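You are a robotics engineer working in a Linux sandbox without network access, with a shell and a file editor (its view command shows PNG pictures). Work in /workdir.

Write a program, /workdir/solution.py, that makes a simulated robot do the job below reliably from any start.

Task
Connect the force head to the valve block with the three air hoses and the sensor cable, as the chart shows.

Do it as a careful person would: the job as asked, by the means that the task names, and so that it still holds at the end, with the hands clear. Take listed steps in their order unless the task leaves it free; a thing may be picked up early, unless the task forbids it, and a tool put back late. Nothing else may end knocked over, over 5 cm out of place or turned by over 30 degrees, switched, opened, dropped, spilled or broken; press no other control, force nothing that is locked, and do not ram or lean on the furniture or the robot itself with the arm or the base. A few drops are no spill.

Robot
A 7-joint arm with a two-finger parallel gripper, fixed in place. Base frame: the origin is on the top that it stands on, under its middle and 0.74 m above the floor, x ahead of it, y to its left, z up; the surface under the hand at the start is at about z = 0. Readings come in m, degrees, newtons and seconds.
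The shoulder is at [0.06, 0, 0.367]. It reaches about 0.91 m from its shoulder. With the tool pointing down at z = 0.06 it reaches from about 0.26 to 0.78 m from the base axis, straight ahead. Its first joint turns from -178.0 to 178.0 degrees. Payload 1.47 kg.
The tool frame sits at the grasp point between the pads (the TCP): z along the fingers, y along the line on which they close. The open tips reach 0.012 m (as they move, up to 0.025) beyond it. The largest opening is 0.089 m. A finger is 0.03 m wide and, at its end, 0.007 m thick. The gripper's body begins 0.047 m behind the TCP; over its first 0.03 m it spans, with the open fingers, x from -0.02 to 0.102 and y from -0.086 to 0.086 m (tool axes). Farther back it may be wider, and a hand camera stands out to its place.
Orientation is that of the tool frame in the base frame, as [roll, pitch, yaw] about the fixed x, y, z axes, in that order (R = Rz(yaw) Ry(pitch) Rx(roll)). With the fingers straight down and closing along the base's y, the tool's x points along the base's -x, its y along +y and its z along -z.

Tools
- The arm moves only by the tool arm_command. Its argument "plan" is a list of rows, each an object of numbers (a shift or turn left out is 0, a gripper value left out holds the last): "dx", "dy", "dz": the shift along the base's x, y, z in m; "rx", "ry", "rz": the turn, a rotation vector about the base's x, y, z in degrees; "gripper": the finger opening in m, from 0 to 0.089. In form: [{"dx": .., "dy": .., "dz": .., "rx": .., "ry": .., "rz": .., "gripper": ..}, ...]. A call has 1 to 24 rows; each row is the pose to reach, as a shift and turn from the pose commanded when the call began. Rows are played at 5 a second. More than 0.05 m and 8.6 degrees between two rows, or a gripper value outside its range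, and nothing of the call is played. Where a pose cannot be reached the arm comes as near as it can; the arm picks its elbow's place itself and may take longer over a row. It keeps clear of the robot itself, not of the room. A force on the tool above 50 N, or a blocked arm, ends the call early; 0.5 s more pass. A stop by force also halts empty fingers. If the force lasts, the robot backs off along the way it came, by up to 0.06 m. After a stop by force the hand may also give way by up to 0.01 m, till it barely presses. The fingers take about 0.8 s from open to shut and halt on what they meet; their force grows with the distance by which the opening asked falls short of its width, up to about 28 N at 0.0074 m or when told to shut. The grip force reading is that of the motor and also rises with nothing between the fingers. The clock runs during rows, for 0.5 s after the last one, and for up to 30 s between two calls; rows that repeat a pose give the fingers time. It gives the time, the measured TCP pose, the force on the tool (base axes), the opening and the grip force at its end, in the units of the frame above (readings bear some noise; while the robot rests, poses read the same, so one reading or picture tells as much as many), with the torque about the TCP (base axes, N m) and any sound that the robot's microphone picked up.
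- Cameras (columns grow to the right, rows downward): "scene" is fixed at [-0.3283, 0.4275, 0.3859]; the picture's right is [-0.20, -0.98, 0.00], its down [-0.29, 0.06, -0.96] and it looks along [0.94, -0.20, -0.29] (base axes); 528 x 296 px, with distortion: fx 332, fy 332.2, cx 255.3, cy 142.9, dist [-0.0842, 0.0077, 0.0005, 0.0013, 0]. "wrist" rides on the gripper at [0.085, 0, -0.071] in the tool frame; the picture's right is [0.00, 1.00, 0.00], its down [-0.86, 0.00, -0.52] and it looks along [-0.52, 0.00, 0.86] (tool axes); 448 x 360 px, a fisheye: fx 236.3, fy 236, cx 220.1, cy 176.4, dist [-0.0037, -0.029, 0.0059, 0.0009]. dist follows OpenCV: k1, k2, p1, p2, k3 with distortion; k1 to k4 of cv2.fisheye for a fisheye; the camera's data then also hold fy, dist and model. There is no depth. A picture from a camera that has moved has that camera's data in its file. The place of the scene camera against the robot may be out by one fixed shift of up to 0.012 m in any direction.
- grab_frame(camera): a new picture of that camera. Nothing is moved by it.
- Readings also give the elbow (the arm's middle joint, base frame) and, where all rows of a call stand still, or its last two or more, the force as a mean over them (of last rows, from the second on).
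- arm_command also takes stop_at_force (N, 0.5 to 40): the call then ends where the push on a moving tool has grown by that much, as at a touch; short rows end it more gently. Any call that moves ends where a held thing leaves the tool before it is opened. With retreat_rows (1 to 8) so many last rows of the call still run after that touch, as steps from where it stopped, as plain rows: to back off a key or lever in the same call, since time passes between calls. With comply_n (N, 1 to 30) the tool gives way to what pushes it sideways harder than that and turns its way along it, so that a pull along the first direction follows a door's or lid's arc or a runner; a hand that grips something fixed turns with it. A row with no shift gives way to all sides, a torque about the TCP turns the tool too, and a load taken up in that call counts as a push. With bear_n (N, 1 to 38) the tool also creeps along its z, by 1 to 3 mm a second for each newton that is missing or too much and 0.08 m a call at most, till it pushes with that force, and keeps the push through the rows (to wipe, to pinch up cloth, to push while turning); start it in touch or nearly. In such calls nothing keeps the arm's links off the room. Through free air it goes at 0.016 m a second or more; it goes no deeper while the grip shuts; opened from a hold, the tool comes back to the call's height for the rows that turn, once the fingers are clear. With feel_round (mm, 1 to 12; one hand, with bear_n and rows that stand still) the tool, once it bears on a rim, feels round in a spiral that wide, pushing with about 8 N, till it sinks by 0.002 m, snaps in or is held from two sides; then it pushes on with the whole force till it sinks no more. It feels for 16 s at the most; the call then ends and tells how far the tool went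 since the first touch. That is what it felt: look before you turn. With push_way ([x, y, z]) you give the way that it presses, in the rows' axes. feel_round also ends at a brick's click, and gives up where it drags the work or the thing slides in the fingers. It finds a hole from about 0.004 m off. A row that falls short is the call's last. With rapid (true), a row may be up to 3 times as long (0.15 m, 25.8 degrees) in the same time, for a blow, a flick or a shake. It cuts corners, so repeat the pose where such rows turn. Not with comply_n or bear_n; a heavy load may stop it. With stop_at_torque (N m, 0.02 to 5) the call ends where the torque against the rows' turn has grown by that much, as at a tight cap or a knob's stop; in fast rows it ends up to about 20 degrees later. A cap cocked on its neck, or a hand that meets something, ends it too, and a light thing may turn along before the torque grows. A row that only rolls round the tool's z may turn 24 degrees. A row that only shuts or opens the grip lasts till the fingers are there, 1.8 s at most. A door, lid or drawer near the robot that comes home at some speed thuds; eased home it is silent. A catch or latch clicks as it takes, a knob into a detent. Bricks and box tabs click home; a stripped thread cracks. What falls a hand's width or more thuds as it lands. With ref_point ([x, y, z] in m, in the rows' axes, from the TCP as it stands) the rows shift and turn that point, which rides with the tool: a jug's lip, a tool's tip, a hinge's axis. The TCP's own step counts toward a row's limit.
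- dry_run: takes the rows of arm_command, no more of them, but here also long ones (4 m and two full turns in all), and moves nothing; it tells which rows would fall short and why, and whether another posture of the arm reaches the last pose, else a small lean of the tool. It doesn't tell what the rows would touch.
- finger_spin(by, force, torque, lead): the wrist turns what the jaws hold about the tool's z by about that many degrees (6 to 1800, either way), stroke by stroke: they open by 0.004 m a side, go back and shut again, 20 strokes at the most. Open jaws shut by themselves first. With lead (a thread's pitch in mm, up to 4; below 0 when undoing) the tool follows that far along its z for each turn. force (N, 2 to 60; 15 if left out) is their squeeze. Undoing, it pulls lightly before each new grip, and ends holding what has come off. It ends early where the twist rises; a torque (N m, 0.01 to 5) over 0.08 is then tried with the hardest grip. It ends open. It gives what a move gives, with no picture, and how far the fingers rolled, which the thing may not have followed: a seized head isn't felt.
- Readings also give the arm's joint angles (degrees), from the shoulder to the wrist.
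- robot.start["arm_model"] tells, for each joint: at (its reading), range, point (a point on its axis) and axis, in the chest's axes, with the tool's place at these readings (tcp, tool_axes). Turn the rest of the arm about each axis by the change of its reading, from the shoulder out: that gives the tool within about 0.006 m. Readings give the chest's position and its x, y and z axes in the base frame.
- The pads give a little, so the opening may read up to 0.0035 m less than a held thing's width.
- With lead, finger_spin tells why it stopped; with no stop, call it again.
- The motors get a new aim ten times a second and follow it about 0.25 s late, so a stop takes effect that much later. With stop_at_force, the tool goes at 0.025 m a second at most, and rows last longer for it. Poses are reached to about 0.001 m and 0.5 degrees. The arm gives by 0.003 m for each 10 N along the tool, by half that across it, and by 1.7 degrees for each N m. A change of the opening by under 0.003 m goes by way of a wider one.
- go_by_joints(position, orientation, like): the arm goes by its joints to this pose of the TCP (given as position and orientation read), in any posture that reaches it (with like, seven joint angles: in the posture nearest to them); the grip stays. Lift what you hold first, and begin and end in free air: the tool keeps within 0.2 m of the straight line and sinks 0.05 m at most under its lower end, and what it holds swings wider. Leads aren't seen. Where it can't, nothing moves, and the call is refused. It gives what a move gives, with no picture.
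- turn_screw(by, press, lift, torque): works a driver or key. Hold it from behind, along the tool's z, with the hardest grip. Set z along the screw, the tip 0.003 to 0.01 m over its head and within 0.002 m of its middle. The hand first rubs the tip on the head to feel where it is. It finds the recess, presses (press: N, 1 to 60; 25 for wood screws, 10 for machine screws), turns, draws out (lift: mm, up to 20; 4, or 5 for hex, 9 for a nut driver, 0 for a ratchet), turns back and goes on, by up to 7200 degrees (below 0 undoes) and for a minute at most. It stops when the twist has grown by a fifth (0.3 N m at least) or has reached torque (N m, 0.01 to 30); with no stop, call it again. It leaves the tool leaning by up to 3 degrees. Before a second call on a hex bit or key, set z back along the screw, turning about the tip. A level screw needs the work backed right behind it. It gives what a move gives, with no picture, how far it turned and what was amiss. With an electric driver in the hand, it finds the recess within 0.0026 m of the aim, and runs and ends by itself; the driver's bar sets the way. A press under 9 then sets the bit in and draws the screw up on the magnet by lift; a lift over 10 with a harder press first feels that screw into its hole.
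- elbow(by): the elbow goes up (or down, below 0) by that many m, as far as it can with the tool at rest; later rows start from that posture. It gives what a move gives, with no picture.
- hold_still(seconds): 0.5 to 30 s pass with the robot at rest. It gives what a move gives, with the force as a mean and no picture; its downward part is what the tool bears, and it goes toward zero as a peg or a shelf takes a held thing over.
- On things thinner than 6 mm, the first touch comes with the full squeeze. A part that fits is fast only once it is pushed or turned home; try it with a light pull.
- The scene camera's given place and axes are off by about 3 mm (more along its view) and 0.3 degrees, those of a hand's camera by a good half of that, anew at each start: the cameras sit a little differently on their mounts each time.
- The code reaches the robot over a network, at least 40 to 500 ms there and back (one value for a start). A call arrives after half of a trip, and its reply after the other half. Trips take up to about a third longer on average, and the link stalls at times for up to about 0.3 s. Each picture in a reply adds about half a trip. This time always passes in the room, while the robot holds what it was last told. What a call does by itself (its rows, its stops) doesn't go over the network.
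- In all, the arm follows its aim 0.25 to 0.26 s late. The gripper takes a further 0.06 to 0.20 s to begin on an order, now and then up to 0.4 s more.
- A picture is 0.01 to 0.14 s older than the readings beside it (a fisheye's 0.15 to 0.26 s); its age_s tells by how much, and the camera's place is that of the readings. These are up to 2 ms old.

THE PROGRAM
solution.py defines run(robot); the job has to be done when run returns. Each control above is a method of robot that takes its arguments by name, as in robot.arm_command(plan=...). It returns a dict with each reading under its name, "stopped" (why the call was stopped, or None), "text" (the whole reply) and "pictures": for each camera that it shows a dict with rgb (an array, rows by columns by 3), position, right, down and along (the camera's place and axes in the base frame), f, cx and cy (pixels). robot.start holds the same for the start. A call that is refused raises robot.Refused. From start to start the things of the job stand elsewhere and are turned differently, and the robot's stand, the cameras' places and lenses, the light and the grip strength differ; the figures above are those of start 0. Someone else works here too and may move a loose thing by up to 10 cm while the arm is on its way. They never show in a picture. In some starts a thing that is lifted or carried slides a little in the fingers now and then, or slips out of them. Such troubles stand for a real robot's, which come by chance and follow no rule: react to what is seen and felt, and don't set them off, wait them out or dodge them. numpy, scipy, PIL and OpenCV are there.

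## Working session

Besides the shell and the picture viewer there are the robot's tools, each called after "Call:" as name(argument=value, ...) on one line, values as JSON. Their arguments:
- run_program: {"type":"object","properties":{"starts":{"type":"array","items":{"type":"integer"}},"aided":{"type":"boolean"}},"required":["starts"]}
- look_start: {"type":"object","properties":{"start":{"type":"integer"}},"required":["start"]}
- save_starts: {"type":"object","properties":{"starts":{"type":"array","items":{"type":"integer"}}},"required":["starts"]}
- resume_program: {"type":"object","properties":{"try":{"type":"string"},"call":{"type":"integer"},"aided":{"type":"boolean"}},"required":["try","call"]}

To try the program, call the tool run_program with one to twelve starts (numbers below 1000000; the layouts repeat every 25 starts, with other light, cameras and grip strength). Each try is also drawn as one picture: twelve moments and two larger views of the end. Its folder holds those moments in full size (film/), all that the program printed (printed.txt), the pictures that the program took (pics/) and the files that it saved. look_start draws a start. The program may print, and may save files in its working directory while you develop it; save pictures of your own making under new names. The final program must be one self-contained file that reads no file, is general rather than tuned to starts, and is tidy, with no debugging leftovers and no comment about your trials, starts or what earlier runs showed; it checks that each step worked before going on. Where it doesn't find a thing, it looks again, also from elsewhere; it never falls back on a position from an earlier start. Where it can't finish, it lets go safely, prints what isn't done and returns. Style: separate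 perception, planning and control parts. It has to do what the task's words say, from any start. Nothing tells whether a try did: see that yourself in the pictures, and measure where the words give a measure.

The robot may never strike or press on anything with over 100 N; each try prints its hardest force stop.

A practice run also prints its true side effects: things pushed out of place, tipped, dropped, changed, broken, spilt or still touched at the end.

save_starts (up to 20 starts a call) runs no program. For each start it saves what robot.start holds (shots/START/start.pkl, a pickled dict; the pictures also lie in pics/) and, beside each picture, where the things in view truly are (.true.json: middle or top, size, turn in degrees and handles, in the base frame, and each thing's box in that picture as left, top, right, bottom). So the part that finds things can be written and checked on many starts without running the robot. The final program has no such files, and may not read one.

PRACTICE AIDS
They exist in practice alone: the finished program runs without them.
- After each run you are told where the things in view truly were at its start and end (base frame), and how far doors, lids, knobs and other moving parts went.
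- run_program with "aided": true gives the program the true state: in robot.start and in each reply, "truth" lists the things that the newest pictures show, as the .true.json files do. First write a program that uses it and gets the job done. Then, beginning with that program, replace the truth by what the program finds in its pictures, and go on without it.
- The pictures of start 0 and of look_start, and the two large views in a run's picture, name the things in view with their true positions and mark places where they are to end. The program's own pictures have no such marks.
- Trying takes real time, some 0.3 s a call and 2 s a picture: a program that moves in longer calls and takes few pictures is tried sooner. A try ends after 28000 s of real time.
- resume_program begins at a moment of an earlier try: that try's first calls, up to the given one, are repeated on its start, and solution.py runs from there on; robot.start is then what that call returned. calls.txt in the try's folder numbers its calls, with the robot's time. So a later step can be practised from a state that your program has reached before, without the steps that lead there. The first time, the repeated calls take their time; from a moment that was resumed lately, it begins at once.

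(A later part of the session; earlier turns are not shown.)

```bash
cd /workdir && cat src/00_head.py src/10_geometry.py src/20_view.py
```

```text
"""Hook a force head up to a valve block with three air hoses and a sensor cable.

The program has four parts: geometry, perception (pictures to places), planning
(places to poses) and control (poses to robot calls).  Lengths are in metres and
angles in degrees.  A "lead" is a hose or the cable, with a plug at each end.
"""
import functools
import itertools
from dataclasses import dataclass, field, replace

import cv2
import numpy as np
from scipy import ndimage, optimize
from scipy.spatial.transform import Rotation

COLOURS = ("yellow", "red", "blue", "black")
UP = np.array([0.0, 0.0, 1.0])

# Sizes of the equipment.
SOCKET_PITCH = 0.042
SOCKET_HEIGHT = 0.055
RING_RADII = (0.0062, 0.0105)
BLOCK_HALF_LENGTH = 0.094
BLOCK_DEPTH = 0.095
BLOCK_HEIGHT = 0.11
TABLE_EDGE = 0.305  # in front of the blocks
HOSE_RADIUS = 0.003
HOSE_LENGTH = 0.47
NOSE_RADIUS, PLUG_RADIUS, BOOT_RADIUS = 0.0035, 0.0075, 0.0046
PLUG_AREA = 0.00065
# Where each part of a plug ends, measured back from the tip of its nose.
NOSE_END, COLLAR_END, BODY_END, BOOT_END = 0.013, 0.019, 0.042, 0.053
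BODY_MIDDLE = (COLLAR_END + BODY_END) / 2

# Sizes of the robot.
SHOULDER = np.array([0.06, 0.0, 0.367])
WRIST_REACH, HAND_LENGTH = 0.715, 0.205
CAMERA_IN_TOOL = np.array([0.085, 0.0, -0.071])
CAMERA_LEAN = 31.1
FINGER_REACH = 0.025
FINGER_HALF_WIDTH = 0.015
FINGER_THICKNESS = 0.007
WIDE_OPEN = 0.089


# ============================================================================
# Geometry
# ============================================================================

def direction(heading):
    """The level unit vector with this heading, or one for each of an array of headings."""
    angle = np.radians(heading)
    return np.stack([np.cos(angle), np.sin(angle), np.zeros_like(angle)], axis=-1)


def heading_of(vector):
    return float(np.degrees(np.arctan2(vector[1], vector[0])))


def wrap(angle, about=0.0):
    """The same angle, within half a turn of `about`."""
    return (angle - about + 180.0) % 360.0 - 180.0 + about


def level(point, z=0.0):
    return np.asarray(point) * [1.0, 1.0, 0.0] + z * UP


def turned(vectors, angles):
    """Level vectors, turned about the vertical."""
    return vectors[..., :1] * direction(angles) + vectors[..., 1:2] * direction(angles + 90)


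def plane_grid(corner, across, down, columns, rows):
    """A rows x columns array of points, one step `across` per column and `down` per row."""
    i, j = np.meshgrid(np.arange(columns), np.arange(rows))
    return corner + i[..., None] * np.asarray(across) + j[..., None] * np.asarray(down)


def filled(corners, count):
    """`count` points on each line between two corners of a solid."""
    first, second = np.triu_indices(len(corners), 1)
    return np.linspace(corners[first], corners[second], count).reshape(-1, 3)


@dataclass
class Pose:
    """A pose of the tool.

    The hand's camera looks toward `heading`.  `tilt` leans the fingers from straight
    down toward the heading and `roll` leans them toward the left of it.  Headings are
    not wrapped, so they also tell which way round the wrist turns.
    """
    position: np.ndarray
    heading: float
    tilt: float = 0.0
    roll: float = 0.0

    @property
    def axes(self):
        turn = Rotation.from_euler("ZXY", [self.heading, self.roll, -self.tilt], degrees=True)
        return turn.as_matrix() @ np.diag([-1.0, 1.0, -1.0])

    @property
    def fingertips(self):
        return self.position + FINGER_REACH * self.axes[:, 2]

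    def at(self, position):
        return Pose(np.asarray(position, float), self.heading, self.tilt, self.roll)

    def shifted(self, shift):
        return self.at(self.position + shift)

    def raised_to(self, z):
        return self.at(level(self.position, z))

    def toward(self, other, share):
        def mix(a, b):
            return a + (b - a) * share
        return Pose(mix(self.position, other.position), mix(self.heading, other.heading),
                    mix(self.tilt, other.tilt), mix(self.roll, other.roll))


@dataclass
class Plug:
    """A plug whose nose points toward `heading`, and upward by `pitch`."""
    colour: str
    tip: np.ndarray
    heading: float
    pitch: float = 0.0
    score: float = 0.0

    @property
    def axis(self):
        pitch = np.radians(self.pitch)
        return np.cos(pitch) * direction(self.heading) + np.sin(pitch) * UP

    def point(self, behind_tip):
        return self.tip - behind_tip * self.axis

    @property
    def middle(self):
        return self.point(BODY_MIDDLE)

    def resting(self):
        """The same plug, raised or lowered till it touches the table."""
        lowest = min(self.point(station)[2] - radius * np.cos(np.radians(self.pitch)) for station, radius in
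                     ((0.0, NOSE_RADIUS), (NOSE_END, PLUG_RADIUS), (BODY_END, PLUG_RADIUS)))
        return replace(self, tip=self.tip - lowest * UP)

    def covers(self, points, margin):
        """Which points of the table lie under the plug, or within `margin` of it."""
        behind = (self.tip - points) @ direction(self.heading)
        radius = np.where(behind < NOSE_END, NOSE_RADIUS, PLUG_RADIUS)
        return ((np.abs((points - self.tip) @ direction(self.heading + 90)) < radius + margin)
                & (np.abs(behind - BOOT_END / 2) < BOOT_END / 2 + margin))


def hand_parts(opening):
    """The hand as convex clouds of points in the tool's frame: four finger parts, body, camera."""
    def slab(*levels):
        return np.array([(x, y, z) for xs, ys, z in levels for x in xs for y in ys])
    parts = []
    for side in (-1, 1):
        def across(thickness):
            return side * opening / 2, side * (opening / 2 + thickness)
        narrow, wide = (-FINGER_HALF_WIDTH, FINGER_HALF_WIDTH), (-0.024, 0.024)
        parts += [slab((narrow, across(FINGER_THICKNESS), FINGER_REACH), (narrow, across(0.016), 0.0),
                       (narrow, across(0.016), -0.015)),
                  slab((narrow, across(0.016), -0.015), (narrow, across(0.041), -0.028),
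                       (wide, across(0.053), -0.04), (wide, across(0.053), -0.065))]
    body, camera = ((-0.03, 0.03), (-0.066, 0.066)), ((0.0, 0.102), (-0.02, 0.02))
    return parts + [slab((*body, -0.06), (*body, -0.14)), slab((*camera, -0.047), (*camera, -0.1))]


@functools.lru_cache
def hand_points(opening):
    return np.unique(np.vstack([filled(part, 5) for part in hand_parts(opening)]).round(5), axis=0)


@dataclass
class Box:
    """An upright box: a footprint turned by `heading`, from height `low` to `high`.

    The hand keeps `berth` away from it.
    """
    centre: np.ndarray
    heading: float
    half_size: tuple
    low: float
    high: float
    berth: float = 0.005

    def reaching_down(self):
        return replace(self, low=0.0)

    def corners(self):
        along, across = direction(self.heading), direction(self.heading + 90)
        return np.array([level(self.centre, z) + a * self.half_size[0] * along
                         + b * self.half_size[1] * across
                         for z in (self.low, self.high)
                         for a, b in ((-1, -1), (1, -1), (1, 1), (-1, 1))])

    def distance(self, points):
        """Distance of each point from the box; negative inside."""
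        offset = points - self.centre
        beyond = np.stack([np.abs(offset @ direction(self.heading)) - self.half_size[0],
                           np.abs(offset @ direction(self.heading + 90)) - self.half_size[1],
                           np.maximum(self.low - points[..., 2], points[..., 2] - self.high)], -1)
        return np.linalg.norm(np.maximum(beyond, 0), axis=-1) + np.minimum(beyond.max(-1), 0)


ROBOT_PLATE = Box(np.array([-0.01, 0.04, 0.0]), 0.0, (0.146, 0.176), 0.068, 0.10, 0.025)
ROBOT_FOOT = Box(np.array([0.0, 0.04, 0.0]), 0.0, (0.11, 0.11), 0.0, 0.07)


@dataclass
class Block:
    """A block with a row of four sockets; `inward` is the heading of a plug going in."""
    centre: np.ndarray
    inward: float

    @property
    def outward(self):
        return -direction(self.inward)

    @property
    def right(self):
        """To the right, for someone who faces the sockets."""
        return direction(self.inward - 90)

    def socket(self, index):
        return self.centre + (index - 1.5) * SOCKET_PITCH * self.right

    def boxes(self):
        """The body, and the fittings on top of it, which stand back from the face."""
        middle = level(self.centre) - self.outward * BLOCK_DEPTH / 2
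        return [Box(middle, self.inward, (BLOCK_DEPTH / 2, BLOCK_HALF_LENGTH), 0.0, BLOCK_HEIGHT),
                Box(middle - self.outward * 0.008, self.inward,
                    (BLOCK_DEPTH / 2 - 0.008, BLOCK_HALF_LENGTH), 0.0, BLOCK_HEIGHT + 0.032)]


@dataclass(eq=False)
class Port:
    """A socket and the lead it is to take; `side` is -1 on the near block and 1 on the far one."""
    colour: str
    side: int
    mouth: np.ndarray
    inward: float

    def point(self, in_front):
        return self.mouth - in_front * direction(self.inward)

    @property
    def hose_start(self):
        """Where the hose leaves a plug that is home."""
        return self.point(BOOT_END - NOSE_END)

    def __str__(self):
        return f"the {self.colour} lead's plug on the {'near' if self.side < 0 else 'far'} block"


class Bench:
    """The two blocks, their filled ports, and axes that run along them (u) and out from their faces (n)."""

    def __init__(self, blocks, filled=()):
        self.blocks, self.filled = blocks, set(filled)
        self.origin = level(np.mean([block.centre for block in blocks], axis=0))
        self.inward = float(np.mean([block.inward for block in blocks]))
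        self.along = direction(self.inward + 90)
        self.outward = -direction(self.inward)

    @property
    def obstacles(self):
        plugs = [Box(port.point(0.02), port.inward, (0.022, 0.009), port.mouth[2] - 0.009, port.mouth[2] + 0.009)
                 for port in self.filled]
        return [box for block in self.blocks for box in block.boxes()] + plugs + [ROBOT_PLATE, ROBOT_FOOT]

    def anchor(self, port):
        """The other port of this port's lead, if that one is filled."""
        return next((other for other in self.filled if other.colour == port.colour), None)

    def hose_height(self, colour, places):
        """How high a lead would be at these places, as it sinks from its sockets to the table."""
        heights = [np.interp(np.linalg.norm(level(places - port.mouth), axis=-1), (0.07, 0.22), (port.mouth[2], 0))
                   for port in self.filled if port.colour == colour]
        lowest = SOCKET_HEIGHT / 2 if len(heights) == 2 else PLUG_RADIUS
        return np.max([np.full(places.shape[:-1], lowest), *heights], axis=0)

    def point(self, u, n, z=0.0):
        return self.origin + u * self.along + n * self.outward + z * UP

    def u(self, points):
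        return (points - self.origin) @ self.along

    def n(self, points):
        return (points - self.origin) @ self.outward


# ============================================================================
# Perception
# ============================================================================

class View:
    """A picture of the hand's fisheye camera, white-balanced, with its place in space.

    `mount` is the error of the camera's mount: a shift and a rotation vector in the
    camera's own axes.  `fingers` are the hand's parts that stand in the picture.
    """

    def __init__(self, picture, mount, fingers):
        self.fingers = fingers
        self.given_origin = np.array(picture["position"], float)
        axes = np.column_stack([picture["right"], picture["down"], picture["along"]])
        self.given_axes = Rotation.from_matrix(axes).as_matrix()
        self.focal = np.array([picture["f"], picture["fy"]])
        self.middle = np.array([picture["cx"], picture["cy"]])
        self.distortion = np.array(picture["dist"][:4], float)
        self.rgb = self._balanced(np.asarray(picture["rgb"], np.float32))
        self.remount(mount)

    def remount(self, mount):
        self.origin = self.given_origin + self.given_axes @ mount[:3]
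        self.axes = self.given_axes @ Rotation.from_rotvec(mount[3:6]).as_matrix()

    @staticmethod
    def _balanced(rgb):
        """Scale the colours so that the grey table reads about (1, 1, 1)."""
        rows, columns = rgb.shape[:2]
        pixels = rgb[:rows * 3 // 5:3, columns // 5:columns * 4 // 5:3].reshape(-1, 3) + 1
        grey = pixels[pixels.min(1) > 0.7 * pixels.max(1)]
        if len(grey) < 100:
            grey = pixels
        brightness = grey.sum(1)
        return rgb / np.median(grey[brightness >= np.median(brightness)], axis=0)

    def _stretch(self, angle):
        return np.polyval(np.r_[self.distortion[::-1], 1.0], angle ** 2)

    def project(self, points):
        local = (np.asarray(points) - self.origin) @ self.axes
        radius = np.hypot(local[..., 0], local[..., 1]) + 1e-12
        angle = np.minimum(np.arctan2(radius, local[..., 2]), 1.5)
        scale = angle * self._stretch(angle) / radius
        return local[..., :2] * scale[..., None] * self.focal + self.middle

    def rays(self, pixels):
        flat = (np.asarray(pixels, float) - self.middle) / self.focal
        radius = np.linalg.norm(flat, axis=-1, keepdims=True) + 1e-12
        angle = radius
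        for _ in range(8):
            angle = radius / self._stretch(angle)
        return np.concatenate([flat / radius * np.sin(angle), np.cos(angle)], -1) @ self.axes.T

    def at_height(self, pixels, z):
        rays = self.rays(pixels)
        return self.origin + rays * ((z - self.origin[2]) / rays[..., 2:])

    def sample(self, image, points, outside=0.0):
        """Values of an image of this view at a two-dimensional array of points."""
        where = self.project(points).astype(np.float32)
        return cv2.remap(image, where, None, cv2.INTER_LINEAR, borderValue=(outside,) * 3)

    def shows(self, points):
        """Which points lie inside the lens's circle and clear of the hand's body."""
        pixels = self.project(points)
        rows, columns = self.rgb.shape[:2]
        return ((pixels.min(-1) >= 1) & (pixels[..., 0] <= columns - 2)
                & (pixels[..., 1] <= rows * 0.86)
                & (np.linalg.norm((pixels - self.middle) / self.focal, axis=-1) < 0.98))

    def clear_of(self, solids):
        """The mask of the usable pixels that none of these convex clouds of points covers."""
        rows, columns = self.rgb.shape[:2]
        pixels = plane_grid(np.zeros(2), (1, 0), (0, 1), columns, rows)
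        mask = self.shows(self.origin + self.rays(pixels)).astype(np.uint8)
        for solid in solids:
            points = filled(solid, 7)
            points = points[(points - self.origin) @ self.axes[:, 2] > 0]
            if len(points):
                cv2.fillConvexPoly(mask, cv2.convexHull(self.project(points).round().astype(np.int32)), 0)
        return mask > 0


def peak_of(scores):
    """The highest score of a map and its (column, row), to a fraction of a cell.

    A peak on the map's edge is no peak: its place is None.
    """
    row, column = np.unravel_index(np.argmax(scores), scores.shape)
    if not (0 < row < scores.shape[0] - 1 and 0 < column < scores.shape[1] - 1):
        return scores[row, column], None

    def offset(before, top, after):
        return 0.5 * (before - after) / min(before - 2 * top + after, -1e-9)
    return scores[row, column], np.array([column + offset(*scores[row, column - 1:column + 2]),
                                          row + offset(*scores[row - 1:row + 2, column])])
```

```bash
cd /workdir && cat src/50_job.py
```

```text
class Job:
    """Surveys the bench, then connects one plug after another."""

    ATTEMPTS, ROUNDS = 8, 3

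    def __init__(self, robot):
        self.robot = robot
        self.arm = Arm(robot)
        self.bench = None
        self.ports = []
        self.loose = set()
        self.taken_from = None

    # ---- Survey ------------------------------------------------------------

    def survey(self):
        arm = self.arm
        arm.move(arm.pose.raised_to(PARK.position[2]), arm.pose.at(PARK.position), opening=WIDE_OPEN)
        arm.unfold(PARK)
        self.bench = self._measure_blocks()
        self.ports = ports_of(self.bench, self._read_wiring())

    def _measure_blocks(self):
        for pose in SEARCH_POSES:
            views = [self.arm.look(pose)]
            blocks = find_blocks(views[0])
            if blocks:
                views += [self.arm.look(pose) for pose in calibration_poses(Bench(blocks))]
                blocks, mount, rings = calibrate(views, blocks)
                if min(rings) >= 8:
                    self.arm.mount = mount
                    return Bench([Block(level(block.centre, SOCKET_HEIGHT), block.inward) for block in blocks])
        raise Trouble("the two blocks were not found")

    def _read_wiring(self):
        for attempt in range(3):
            labels = [read_labels(self.arm.look(label_pose(block, attempt)), block)
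                      for block in self.bench.blocks]
            route = chart_route(self.bench, attempt)
            chart = read_chart(self.arm.look(*route))
            self.arm.move(route[0])
            wiring = match_wiring(chart, labels) if chart and all(labels) else None
            if wiring:
                return wiring
        raise Trouble("the chart could not be read")

    # ---- One block ---------------------------------------------------------

    def fill_block(self, side):
        """Look at the table, do one step, and so on till this block's ports are filled."""
        records = {port: Record() for port in self.ports if port.side == side}
        fruitless, laid_ready = 0, None
        while ports := [port for port, record in records.items()
                        if port not in self.bench.filled and record.attempts < self.ATTEMPTS]:
            step = next_step(self._find_ends(ports, fruitless), records, laid_ready)
            if not step:
                if (fruitless := fruitless + 1) == 3:
                    return
                continue
            LOG('plan', step.port.colour, step.port.side, step.grasp, step.rest)
            worked = self._try(step.port, self._relay if step.rest else self._connect, step)
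            if step.port in self.loose:
                self.inspect([step.port])
            laid_ready = step.port if worked and step.rest else None
            if laid_ready:
                records[step.port].laid.append(step.plug_place)
            elif step.port not in self.bench.filled:
                records[step.port].failed.append(step.grasp.place)

    def _find_ends(self, ports, attempt):
        """Sightings of these ports' loose ends, from as many views as it takes."""
        sightings = {}
        for count, pose in enumerate(table_poses(self.bench, ports[0].side, attempt)):
            unsure = [port for port in ports if port not in sightings or (count < 2 and not sightings[port].end.plug)]
            if unsure:
                table = TableMap(self._look_from(pose), self.bench)
                for port in unsure:
                    sighting = sight(port, table)
                    if sighting and (sighting.end.plug or port not in sightings):
                        sightings[port] = sighting
        return list(sightings.values())

    def _look_from(self, pose):
        arm = self.arm
        view = arm.look(arm.pose.raised_to(max(arm.pose.position[2], TRAVEL_HEIGHT)), pose, opening=WIDE_OPEN)
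        if pose.position[2] > TRAVEL_HEIGHT:
            arm.centre_elbow()
        return view

    def _try(self, port, action, *arguments):
        """Do something for a port and let go afterward.  Returns whether it worked."""
        try:
            action(*arguments)
            return True
        except (Trouble, self.robot.Refused) as trouble:
            print(f"Trouble with {port}: {trouble}.")
            return False
        finally:
            self.let_go()

    # ---- Taking a lead -----------------------------------------------------

    def _aim_at(self, grasp, port):
        """Look from above a grip till the hand stands right over it.  Returns the grip as seen."""
        for _ in range(3):
            table = TableMap(self.arm.look(grasp.pose.raised_to(0.15), opening=grasp.opening), self.bench)
            before, grasp = grasp, seen_again(grasp, table, port)
            LOG('seen', grasp, grasp and Crowding(table, port.colour).cost(grasp), self.arm.reading['joint angles'])
            if not grasp:
                raise Trouble("it cannot be taken where it was seen")
            if np.linalg.norm(grasp.place - before.place) < 0.006 and abs(grasp.facing - before.facing) < 12:
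                break
        return grasp

    def _come_down(self, grasp):
        """Set the open fingers on the table, astride the lead."""
        arm, landing = self.arm, grasp.landing
        arm.move(landing.raised_to(CARRY_HEIGHT), landing.shifted(0.025 * UP))
        if not arm.creep(landing.shifted(0.005 * UP), force=5):
            arm.creep(landing.shifted(-0.004 * UP), force=3, row_shift=0.0015)
        height = arm.measured.position[2]
        LOG('down', (height - landing.position[2]) * 1000, landing.tilt, arm.force)
        if height > landing.position[2] + (0.004 if grasp.on_plug else 0.0025):
            raise Trouble("the fingers came down on something")
        if not grasp.run_in:
            arm.move(landing.raised_to(height + 0.0007), rest=1)
            return
        for lift in (0.0016, 0.003):
            arm.move(arm.pose.raised_to(height + lift), rest=1)
            if not arm.creep(grasp.pose.raised_to(height + lift), force=8):
                return
        raise Trouble("the fingers caught on something")

    def _close(self, least, most):
        width = self.arm.grip(0.0)
        LOG('grip', self.arm.measured.position, width)
        if not least < width < most:
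            raise Trouble("the fingers did not close on it alone")

    def _take_plug(self, colour):
        """Close the fingers on the right part of the plug between them.  Returns it as held."""
        arm = self.arm
        for _ in range(3):
            view, tool = arm.look(arm.pose), arm.measured
            ahead = direction(tool.heading)
            expected = Plug(colour, level(tool.fingertips, PLUG_RADIUS) + GRIP_STATION * ahead, tool.heading)
            plug = plug_between_fingers(view, expected, on_table=True)
            LOG('astride', (plug.tip - expected.tip) @ ahead * 1000, plug.pitch, plug.score)
            if plug.score < 0.1:
                plug = expected
            slide = (plug.middle - expected.middle) @ ahead
            if abs(slide) > 0.002 and can_take(self.bench, arm.pose.shifted(slide * ahead), PLUG_OPENING, -0.005):
                arm.creep(arm.pose.shifted(slide * ahead), force=8)
            if abs(slide) < 0.007:
                self._close(*PLUG_WIDTHS)
                self.taken_from = arm.pose
                held = Plug(colour, np.zeros(3), tool.heading, plug.pitch)
                return replace(held, tip=expected.middle + slide * ahead + BODY_MIDDLE * held.axis)
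        raise Trouble("the plug did not come to lie between the fingers")

    def _relay(self, step):
        """Take a hose, carry it to its resting place and lay it out, plug first."""
        arm = self.arm
        self._come_down(self._aim_at(step.grasp, step.port))
        self._close(*HOSE_WIDTHS)
        self.taken_from = arm.pose
        for high in (True, False):
            caught = arm.creep(*relay_route(self.bench, arm.pose, step, high), force=8, row_shift=0.02)
            LOG('carried', high, caught, arm.pose, arm.force, arm.width, is_buried(step.grasp, step.sighting))
            if arm.width < HOSE_WIDTHS[0]:
                raise Trouble("the hose slipped out")
            if not caught:
                return self._set_down(step.rest.pose)
        raise Trouble("the hose caught on something")

    # ---- Plugging in -------------------------------------------------------

    def _connect(self, step):
        """Take a plug, carry it to its port and see how it then sits in the fingers; put it in."""
        arm, port = self.arm, step.port
        self._come_down(self._aim_at(step.grasp, port))
        plug, tool = self._take_plug(port.colour), arm.measured
        ready = pose_at_port(port, tool, plug, 0.022)
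        arm.move(*carry_route(self.bench, arm.pose, ready), row_shift=0.025)
        view = arm.look(ready)
        expected = carried(plug, tool, arm.measured)
        plug = plug_between_fingers(view, expected, on_table=False)
        LOG('held', (plug.tip - expected.tip) * 1000, plug.pitch, plug.heading - expected.heading, plug.score, arm.width, arm.reading['joint angles'])
        sticks_out = (plug.tip - arm.measured.fingertips) @ plug.axis - FINGER_HALF_WIDTH
        if arm.width < PLUG_WIDTHS[0] or plug.score < 0.1 or sticks_out < NOSE_END - 0.002:
            raise Trouble("the plug has slipped in the fingers")
        if not self._insert(plug, port):
            self.loose.add(port)
        self.bench.filled.add(port)
        self.taken_from = None

    def _insert(self, plug, port):
        """Feel for the socket with the held plug and push it in.  Returns whether it latched."""
        arm, inward, tool = self.arm, direction(port.inward), self.arm.measured

        def depth():
            return (carried(plug, tool, arm.measured).tip - port.mouth) @ inward
        for offset in search_offsets(port):
            arm.move(pose_at_port(port, tool, plug, 0.007).shifted(offset), rest=1, row_shift=0.008)
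            arm.latched = False
            self._push(inward, FEEL_FORCE)
            LOG('felt', depth() * 1000, (carried(plug, tool, arm.measured).tip - port.mouth) * 1000)
            if depth() > 0.0045:
                self._push(inward, PUSH_FORCE)
                LOG('pushed', depth(), arm.latched, (carried(plug, tool, arm.measured).tip - port.mouth) * 1000, arm.pose.tilt)
            if arm.latched and self._bears_a_pull(inward):
                return True
            if depth() > 0.007:
                return False
        raise Trouble("the plug did not go into its socket")

    def _push(self, way, force):
        """Push till the force is reached, and ease off."""
        if not self.arm.creep(self.arm.pose.shifted(0.055 * way), force=force, row_shift=0.0023):
            self.arm.move(self.arm.measured)

    def _bears_a_pull(self, inward):
        """Try a plug with a light pull, unless the hand pulls on it already."""
        arm = self.arm
        return (arm.force @ inward > 2.0
                or arm.creep(arm.pose.shifted(-0.018 * inward), force=PULL_FORCE, row_shift=0.001)) and arm.latched

    def _reseat(self, port, proud, station):
        """Take hold of a plug that is in its socket but not home, and push it on."""
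        arm, pose = self.arm, pose_round_plug(port, proud, station)
        arm.move(pose.raised_to(TRAVEL_HEIGHT), pose.raised_to(CARRY_HEIGHT), opening=PLUG_OPENING, rest=2)
        if arm.creep(pose, force=6):
            raise Trouble("the fingers came down on something")
        if arm.grip(0.0) < HOSE_WIDTHS[0]:
            raise Trouble("the fingers closed on nothing")
        arm.latched = False
        self._push(direction(port.inward), PUSH_FORCE)
        LOG('note', 'reseat', proud, station, arm.width, arm.latched)
        if arm.latched:
            self.loose.discard(port)

    # ---- Letting go --------------------------------------------------------

    def _set_down(self, pose):
        self.arm.creep(pose.shifted(0.004 * UP), force=4)
        self.taken_from = None

    def let_go(self):
        """Put back what the hand still holds, open it and lift it clear."""
        arm, origin = self.arm, self.taken_from
        if origin and arm.width > 0.001:
            clear = out_front(self.bench, arm.pose)
            if not arm.creep(clear, *carry_route(self.bench, clear, origin), origin.raised_to(CARRY_HEIGHT),
                             force=10, row_shift=0.02):
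                self._set_down(origin)
        self.taken_from = None
        if arm.pose.position[2] < 0.14:
            arm.grip(min(max(arm.width, PLUG_OPENING), WIDE_OPEN))
            try:
                arm.move(arm.pose.raised_to(0.16), row_shift=0.02)
            except Trouble:
                arm.creep(arm.pose.raised_to(0.16).shifted(0.03 * self.bench.outward), force=15)

    # ---- The whole job -----------------------------------------------------

    def _stand_offs(self, ports):
        """How far these ports' plugs stand proud; those that no view shows there are left out."""
        found = {}
        for side, block in zip((-1, 1), self.bench.blocks):
            for pose in inspection_poses(block):
                if unseen := [port for port in ports if port.side == side and port not in found]:
                    view = self._look_from(pose)
                    found.update({port: proud for port in unseen if (proud := stand_off(view, port)) is not None})
        return found

    def inspect(self, ports):
        """Look at these ports: push home the plugs that are loose or stand proud, and forget those that are gone.

        A plug that stays silent under all the pushes is taken to be home if it looks so.
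        """
        for station in (GRIP_STATION, BOOT_STATION, BOOT_STATION, None):
            found = self._stand_offs(ports)
            self.bench.filled -= set(ports) - set(found)
            self.loose &= self.bench.filled if station else self.bench.filled - set(ports)
            self.loose |= {port for port in found if found[port] > 0.0016}
            ports = [port for port in found if port in self.loose]
            for port in ports if station else []:
                self._try(port, self._reseat, port, found[port], station)

    def undone(self):
        return [port for port in self.ports if port not in self.bench.filled or port in self.loose]

    def connect_all(self):
        """All near ends go in first, so that no lead can be pushed off the table afterward."""
        stages = (lambda: self.fill_block(-1), lambda: self.fill_block(1), lambda: self.inspect(list(self.bench.filled)))
        overview = table_poses(self.bench, 0)[1]
        for _ in range(self.ROUNDS):
            for stage in stages:
                try:
                    stage()
                except (Trouble, self.robot.Refused) as trouble:
                    print(f"Trouble on the way: {trouble}.")
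                    self.let_go()
                    self.arm.unfold(overview)
            if not self.undone():
                break
        self.arm.move(self.arm.pose.raised_to(TRAVEL_HEIGHT), overview)


def run(robot):
    job = Job(robot)
    try:
        job.survey()
        job.connect_all()
    except (Trouble, robot.Refused) as trouble:
        print("Stopped:", trouble)
        job.let_go()
    if not job.ports:
        print("Not done: no lead is connected.")
    elif job.undone():
        print("Not done:", "; ".join(map(str, job.undone())))
    else:
        print("Done: all four leads are connected as the chart shows.")
```

```bash
cd /workdir && cat src/23_leads.py
```

```text
# ---- Plugs and hoses -------------------------------------------------------

def materials(rgb):
    """How well each pixel fits each lead's colour, brass and steel, from 0 to 1."""
    fits = {colour: 1.15 * colour_strength(rgb, colour) for colour in ("red", "blue", "yellow")}
    fits["black"] = (0.74 - rgb.max(-1) - 2.0 * np.maximum(np.ptp(rgb, axis=-1) - 0.08, 0)) / 0.42
    fits["brass"] = 1.5 * fits["yellow"]
    fits["steel"] = 0.55 * (1 - fits["yellow"])
    return {name: np.clip(fit, 0, 1).astype(np.float32) for name, fit in fits.items()}


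class PlugFit:
    """Matches the shape of a plug to the pixels of a view around a first guess."""

    def __init__(self, view, fits, usable, guess, reach):
        self.view = view
        middle = guess.point(BOOT_END / 2)
        self.pixel_size = np.linalg.norm(middle - view.origin) / view.focal[0]
        rows, columns = np.nonzero(usable)
        pixels = np.column_stack([columns, rows])
        near = np.linalg.norm(pixels - view.project(middle), axis=1) < reach / self.pixel_size
        self.rays = view.rays(pixels[near])
        metal = "steel" if guess.colour == "yellow" else "brass"
        self.parts = [(0.0, NOSE_END, NOSE_RADIUS), (NOSE_END, COLLAR_END, PLUG_RADIUS),
                      (COLLAR_END, BODY_END, PLUG_RADIUS), (BODY_END, BOOT_END, BOOT_RADIUS),
                      (BOOT_END, BOOT_END + 0.008, HOSE_RADIUS)]
        self.fits = np.array([fits[name][rows[near], columns[near]]
                              for name in (metal, metal, guess.colour, "black", guess.colour)])

    def cover(self, plug):
        """How much of each pixel shows each of the plug's parts."""
        back, eye = -plug.axis, self.view.origin - plug.tip
        slope = self.rays @ back
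        sine = np.sqrt(np.maximum(1 - slope ** 2, 1e-6))
        miss = np.abs(self.rays @ np.cross(back, eye)) / sine
        station = (eye @ back - slope * (self.rays @ eye)) / sine ** 2
        covers, free = np.zeros(self.fits.shape), 1.0
        for k in np.argsort([abs(start + end - 2 * eye @ back) for start, end, _ in self.parts]):
            start, end, radius = self.parts[k]
            bulge = np.sqrt(np.maximum(radius ** 2 - miss ** 2, 0)) * np.abs(slope)
            margins = np.array([radius - miss, np.minimum(station - start, end - station) * sine + bulge])
            covers[k] = np.minimum(np.clip(0.5 + margins / (1.5 * self.pixel_size), 0, 1).prod(0), free)
            free = free - covers[k]
        return covers

    def score(self, plug):
        """About 1 where all of a plug's outline matches, and below 0 where none does."""
        return np.sum(self.cover(plug) * (2 * self.fits - 1)) * self.pixel_size ** 2 / PLUG_AREA

    def shares(self, plug):
        """How well the pixels of the plug's metal, body and boot match, each from 0 to 1."""
        cover = self.cover(plug)
        return [np.sum(cover[k] * self.fits[k]) / (np.sum(cover[k]) + 3.0) for k in (slice(2), 2, 3)]

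    def best(self, plug_of, steps, spreads=np.inf):
        """The best match among plug_of(values), starting from values of zero."""
        def cost(values):
            return 0.01 * np.sum((values / spreads) ** 2) - self.score(plug_of(values))
        simplex = np.vstack([np.zeros(len(steps)), np.diag(steps)])
        values = optimize.minimize(cost, simplex[0], method="Nelder-Mead", options={
            "initial_simplex": simplex, "xatol": np.inf, "fatol": 2e-4}).x
        plug = plug_of(values)
        plug.score = self.score(plug)
        return plug


@dataclass
class End:
    """A loose end of a lead: its plug, if seen, and its hose from there on as points.

    The first point lies `station` behind the plug's tip.
    """
    plug: Plug
    hose: np.ndarray
    station: float = BOOT_END

    @property
    def heading(self):
        return self.plug.heading if self.plug else heading_of(self.hose[0] - self.hose[3])

    @property
    def middle(self):
        """Where the plug is, or else where it should be."""
        return self.plug.middle if self.plug else self.hose[0] + (self.station - BODY_MIDDLE) * direction(self.heading)

    @property
    def course(self):
        """Points all along the lead; what is not seen of it is taken to run straight on."""
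        unseen = max(HOSE_LENGTH - TableMap.STEP * (len(self.hose) - 1), 0) + BOOT_END
        onward = direction(heading_of(self.hose[-1] - self.hose[-12:][0]))
        return np.vstack([self.middle, self.hose, self.hose[-1] + unseen * onward])


class TableMap:
    """What one view shows of the table in front of the blocks, mapped from above."""

    CELL, STEP = 0.0015, 0.008

    def __init__(self, view, bench):
        self.view, self.bench = view, bench
        self.usable = view.clear_of([box.corners() for box in bench.obstacles] + view.fingers)
        self.fits = materials(view.rgb / self._light()[..., None])
        self.corner = bench.point(-0.48, TABLE_EDGE + 0.025, PLUG_RADIUS)
        self.grid = plane_grid(self.corner, self.CELL * bench.along, -self.CELL * bench.outward, 660, 285)
        self.seen = view.sample(self.usable.astype(np.float32), self.grid) > 0.99
        self.heights = {colour: bench.hose_height(colour, self.grid) for colour in COLOURS}
        self.maps = {colour: view.sample(self.fits[colour] * self.usable, level(self.grid, height[..., None]))
                     for colour, height in self.heights.items()}
        self.ends = {colour: self._find_ends(colour) for colour in COLOURS}

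    def _light(self):
        """The brightness of the bare table at each pixel, shadows included."""
        size = 2 * round(0.018 * self.view.focal[0] / self.view.origin[2]) + 1
        bright = cv2.GaussianBlur(self.view.rgb.min(-1), (0, 0), 1.0)
        closed = cv2.morphologyEx(bright, cv2.MORPH_CLOSE, np.ones((size, size), np.uint8))
        return np.clip(cv2.blur(closed, (size // 2, size // 2)), 0.45, 1.3)

    def _blurred(self, image, blur):
        return cv2.GaussianBlur(image.astype(np.float32), (0, 0), blur / self.CELL)

    def _peaks(self, image, least, count):
        """The places of a map's highest peaks."""
        for _ in range(count):
            peak = np.unravel_index(np.argmax(image), image.shape)
            if image[peak] < least:
                return
            yield self.grid[peak]
            image = image * (np.linalg.norm(self.grid - self.grid[peak], axis=-1) > 0.022)

    def read(self, image, points):
        """Values of a map where the camera sees these points."""
        eye = self.view.origin
        offset = eye + (points - eye) * (eye[2] - PLUG_RADIUS) / (eye[2] - points[..., 2:]) - self.corner
        cells = np.stack([-offset @ self.bench.outward, offset @ self.bench.along]) / self.CELL
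        return ndimage.map_coordinates(image, cells, order=1, output=np.float32)

    def _others(self, colour, above=0.0):
        return np.any([(self.maps[other] > 0.5) & (self.heights[other] > above)
                       for other in COLOURS if other != colour], axis=0)

    def clutter(self, colour, above=0.0, blur=0.0005):
        """A map of the leads other than this one, as far as they stand `above` the table."""
        taken = self._others(colour, above)
        for end in self.ends[colour]:
            taken &= ~end.plug.covers(self.grid, 0.004)
        for other in set(COLOURS) - {colour} if above < PLUG_RADIUS else ():
            for end in self.ends[other]:
                taken |= end.plug.covers(self.grid, 0.001)
        return self._blurred(taken, blur)

    def lies_on(self, upper, lower, hose):
        """Whether the lead coloured `upper` hides a part of this stretch of the `lower` one's hose."""
        points = np.linspace(hose[:-1], hose[1:], 4, endpoint=False)
        return np.sum((self.read(self.maps[upper], points) > 0.6) & (self.read(self.maps[lower], points) < 0.3)) > 1

    def trace(self, colour, places, headings, length):
        """Follow a hose by a beam search from the best of these starts; its points and score."""
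        hose, covered = self.maps[colour], (self._others(colour) | ~self.seen).astype(np.float32)
        turns = np.array([-14.0, -7.0, -3.0, 0.0, 3.0, 7.0, 14.0])
        paths, headings = level(places, HOSE_RADIUS)[:, None], np.asarray(headings, float)
        scores, best = np.zeros(len(paths)), (paths[0], 0.0)
        for _ in range(round(length / self.STEP)):
            parents = np.repeat(np.arange(len(paths)), len(turns))
            headings = (headings[:, None] + turns).ravel()
            step, aside = self.STEP * direction(headings), 0.011 * direction(headings + 90)
            places = paths[parents, -1] + step
            between = places - step / 2
            gains = ((self.read(hose, places) + self.read(hose, between)) / 2 - 0.2
                     - (self.read(hose, between + aside) + self.read(hose, between - aside)) / 2)
            gains = np.where(self.read(covered, between) > 0.5, np.maximum(gains, -0.08), gains)
            scores = (scores[:, None] - 0.0008 * turns ** 2).ravel() + gains
            order = np.argsort(-scores)
            cells = np.column_stack([places[order, :2] / 0.002, headings[order] / 8]).round()
            keep = order[np.sort(np.unique(cells, axis=0, return_index=True)[1])[:150]]
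            paths = np.concatenate([paths[parents[keep]], places[keep, None]], axis=1)
            headings, scores = headings[keep], scores[keep]
            if scores[0] > best[1]:
                best = (paths[0], scores[0])
            elif scores[0] < best[1] - 1.2:
                break
        return best

    def find_hose(self, colour):
        """The longest stretch of this colour's hose, as points; None if there is none."""
        ridges = self._blurred(self.maps[colour], 0.002) - self._blurred(self.maps[colour], 0.007)
        around, found = np.arange(0, 360, 10), [(None, 3.0)]
        deeper_than_shadow = 0.62 if colour == "black" else 0.4
        for seed in self._peaks(ridges, 0.1, 8):
            half, _ = self.trace(colour, np.tile(seed, (len(around), 1)), around, HOSE_LENGTH)
            if len(half) > 2:
                hose, score = self.trace(colour, half[-1:], [heading_of(half[-3] - half[-1])], HOSE_LENGTH)
                if np.median(self.read(self.maps[colour], hose)) > deeper_than_shadow:
                    found.append((hose, score))
        return max(found, key=lambda trace: trace[1])[0]

    def end_from(self, anchor):
        """The loose end of a lead as far as its hose can be followed from its filled port; or None."""
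        hose, _ = self.trace(anchor.colour, anchor.hose_start[None], [anchor.inward + 180], HOSE_LENGTH)
        return End(None, hose[::-1], BOOT_END + HOSE_LENGTH - self.STEP * (len(hose) - 1)) if len(hose) > 15 else None

    def hose_near(self, colour, place, heading):
        """The place and heading of the hose that runs near `place`; None if there is none."""
        for reach, turns in ((0.02, (-20, 0, 20)), (0.055, (-35, -15, 0, 15, 35))):
            starts = [(place - 3 * self.STEP * direction(heading + turn) + aside * direction(heading + 90), heading + turn)
                      for aside in np.arange(-reach, reach, 0.001) for turn in turns]
            points, score = self.trace(colour, *map(np.array, zip(*starts)), 6 * self.STEP)
            if len(points) >= 6 and score > 1.0:
                return points[2:5].mean(0), wrap(heading_of(points[5] - points[1]), heading)
        return None

    def _find_ends(self, colour):
        """The ends of this lead whose plugs are seen lying on the table, the best match first."""
        blobs = self._blurred(self.maps[colour], 0.005)
        if colour == "black":
            blobs *= self._blurred(self.maps["yellow"], 0.01) > 0.004
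        ends = []
        found = filter(None, (self._end_at(colour, peak) for peak in self._peaks(blobs, 0.45, 8)))
        for end in sorted(found, key=lambda end: -end.plug.score):
            if all(np.linalg.norm(end.plug.middle - other.plug.middle) > 0.013 for other in ends):
                ends.append(end)
        return ends[:2]

    def _end_at(self, colour, middle):
        """The plug whose body lies near `middle`, with its hose; None if it is no plug."""
        def lying(place, heading):
            return Plug(colour, place + BODY_MIDDLE * direction(heading), wrap(heading))
        around = np.arange(0, 360, 6)
        tail, _ = self.trace(colour, middle + 0.022 * direction(around), around, 0.07)
        if len(tail) < 3:
            return None
        ahead = heading_of(middle - tail[1])
        fit = PlugFit(self.view, self.fits, self.usable, lying(middle, ahead), 0.05)
        guess = max((lying(middle + shift * direction(ahead), ahead + turn)
                     for turn in (-24, -12, 0, 12, 24) for shift in (-0.003, 0, 0.004)), key=fit.score)
        plug = fit.best(lambda v: lying(guess.middle + [v[0], v[1], 0], guess.heading + v[2]),
                        (0.002, 0.002, 8.0), np.array([0.01, 0.01, 15.0]))
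        metal, body, _ = fit.shares(plug)
        if plug.score < 0.0 or body < 0.55 or (colour == "black" and metal < 0.25):
            return None
        hose, _ = self.trace(colour, plug.point(BOOT_END)[None], [plug.heading + 180], HOSE_LENGTH)
        return End(plug, hose) if len(hose) > 3 else None


def plug_between_fingers(view, expected, on_table):
    """The plug between the fingers, which may have slid and tipped from where it is expected.

    One view does not tell how far off it is: it is taken to touch the table if it lies
    there, and otherwise to have slid across the line of sight.  The tipping of a black plug
    hardly shows between the dark fingers.
    """
    fit = PlugFit(view, materials(view.rgb), view.clear_of(view.fingers), expected, 0.05)
    aside = direction(expected.heading + 90)
    way = np.cross(aside, UP if on_table else view.origin - expected.middle)
    way /= np.linalg.norm(way)
    shifts = list(itertools.product(np.linspace(-0.018, 0.018, 13), (-0.004, 0.0, 0.004) if on_table else (0.0,)))
    spreads = np.array([0.01, 0.003, 6.0] if on_table else [0.01, 0.001, 1.5])

    def moved(pitch, slide, sideways, turn=0.0):
        plug = Plug(expected.colour, np.zeros(3), expected.heading + turn, pitch)
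        plug.tip = expected.middle + slide * way + sideways * aside + BODY_MIDDLE * plug.axis
        return plug.resting() if on_table else plug

    def fitted(pitch):
        start = max(shifts, key=lambda shift: fit.score(moved(pitch, *shift)) - 2 * abs(shift[0]))
        return fit.best(lambda v: moved(pitch, *(v[:2] + start), v[2]), (0.001, 0.001, 2.0), spreads)
    doubt = 0.006 if expected.colour == "black" else 0.0025
    return max(map(fitted, (-36, -28, -21, -15, -10, -5, 0, 5, 10, 15, 21, 28, 36, 45)),
               key=lambda plug: plug.score - doubt * abs(plug.pitch - expected.pitch))


def stand_off(view, port):
    """How far the plug in this port stands proud of it; None if the view does not show it there."""
    def standing(out, aside=0.0):
        return Plug(port.colour, port.point(out - NOSE_END) + aside * direction(port.inward + 90), port.inward)
    fit = PlugFit(view, materials(view.rgb), view.clear_of(view.fingers), standing(0.004), 0.045)
    fit.fits[0] = 0.5
    plug = fit.best(lambda v: standing(*v), (0.002, 0.001), np.array([0.004, 0.002]))
    offset = plug.tip - standing(0.0).tip
    out, aside = -offset @ direction(port.inward), offset @ direction(port.inward + 90)
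    LOG('sits', port.colour, port.side, plug.score, out * 1000, aside * 1000, fit.shares(plug))
    return out if plug.score > 0.3 and out < NOSE_END and abs(aside) < 0.005 else None
```

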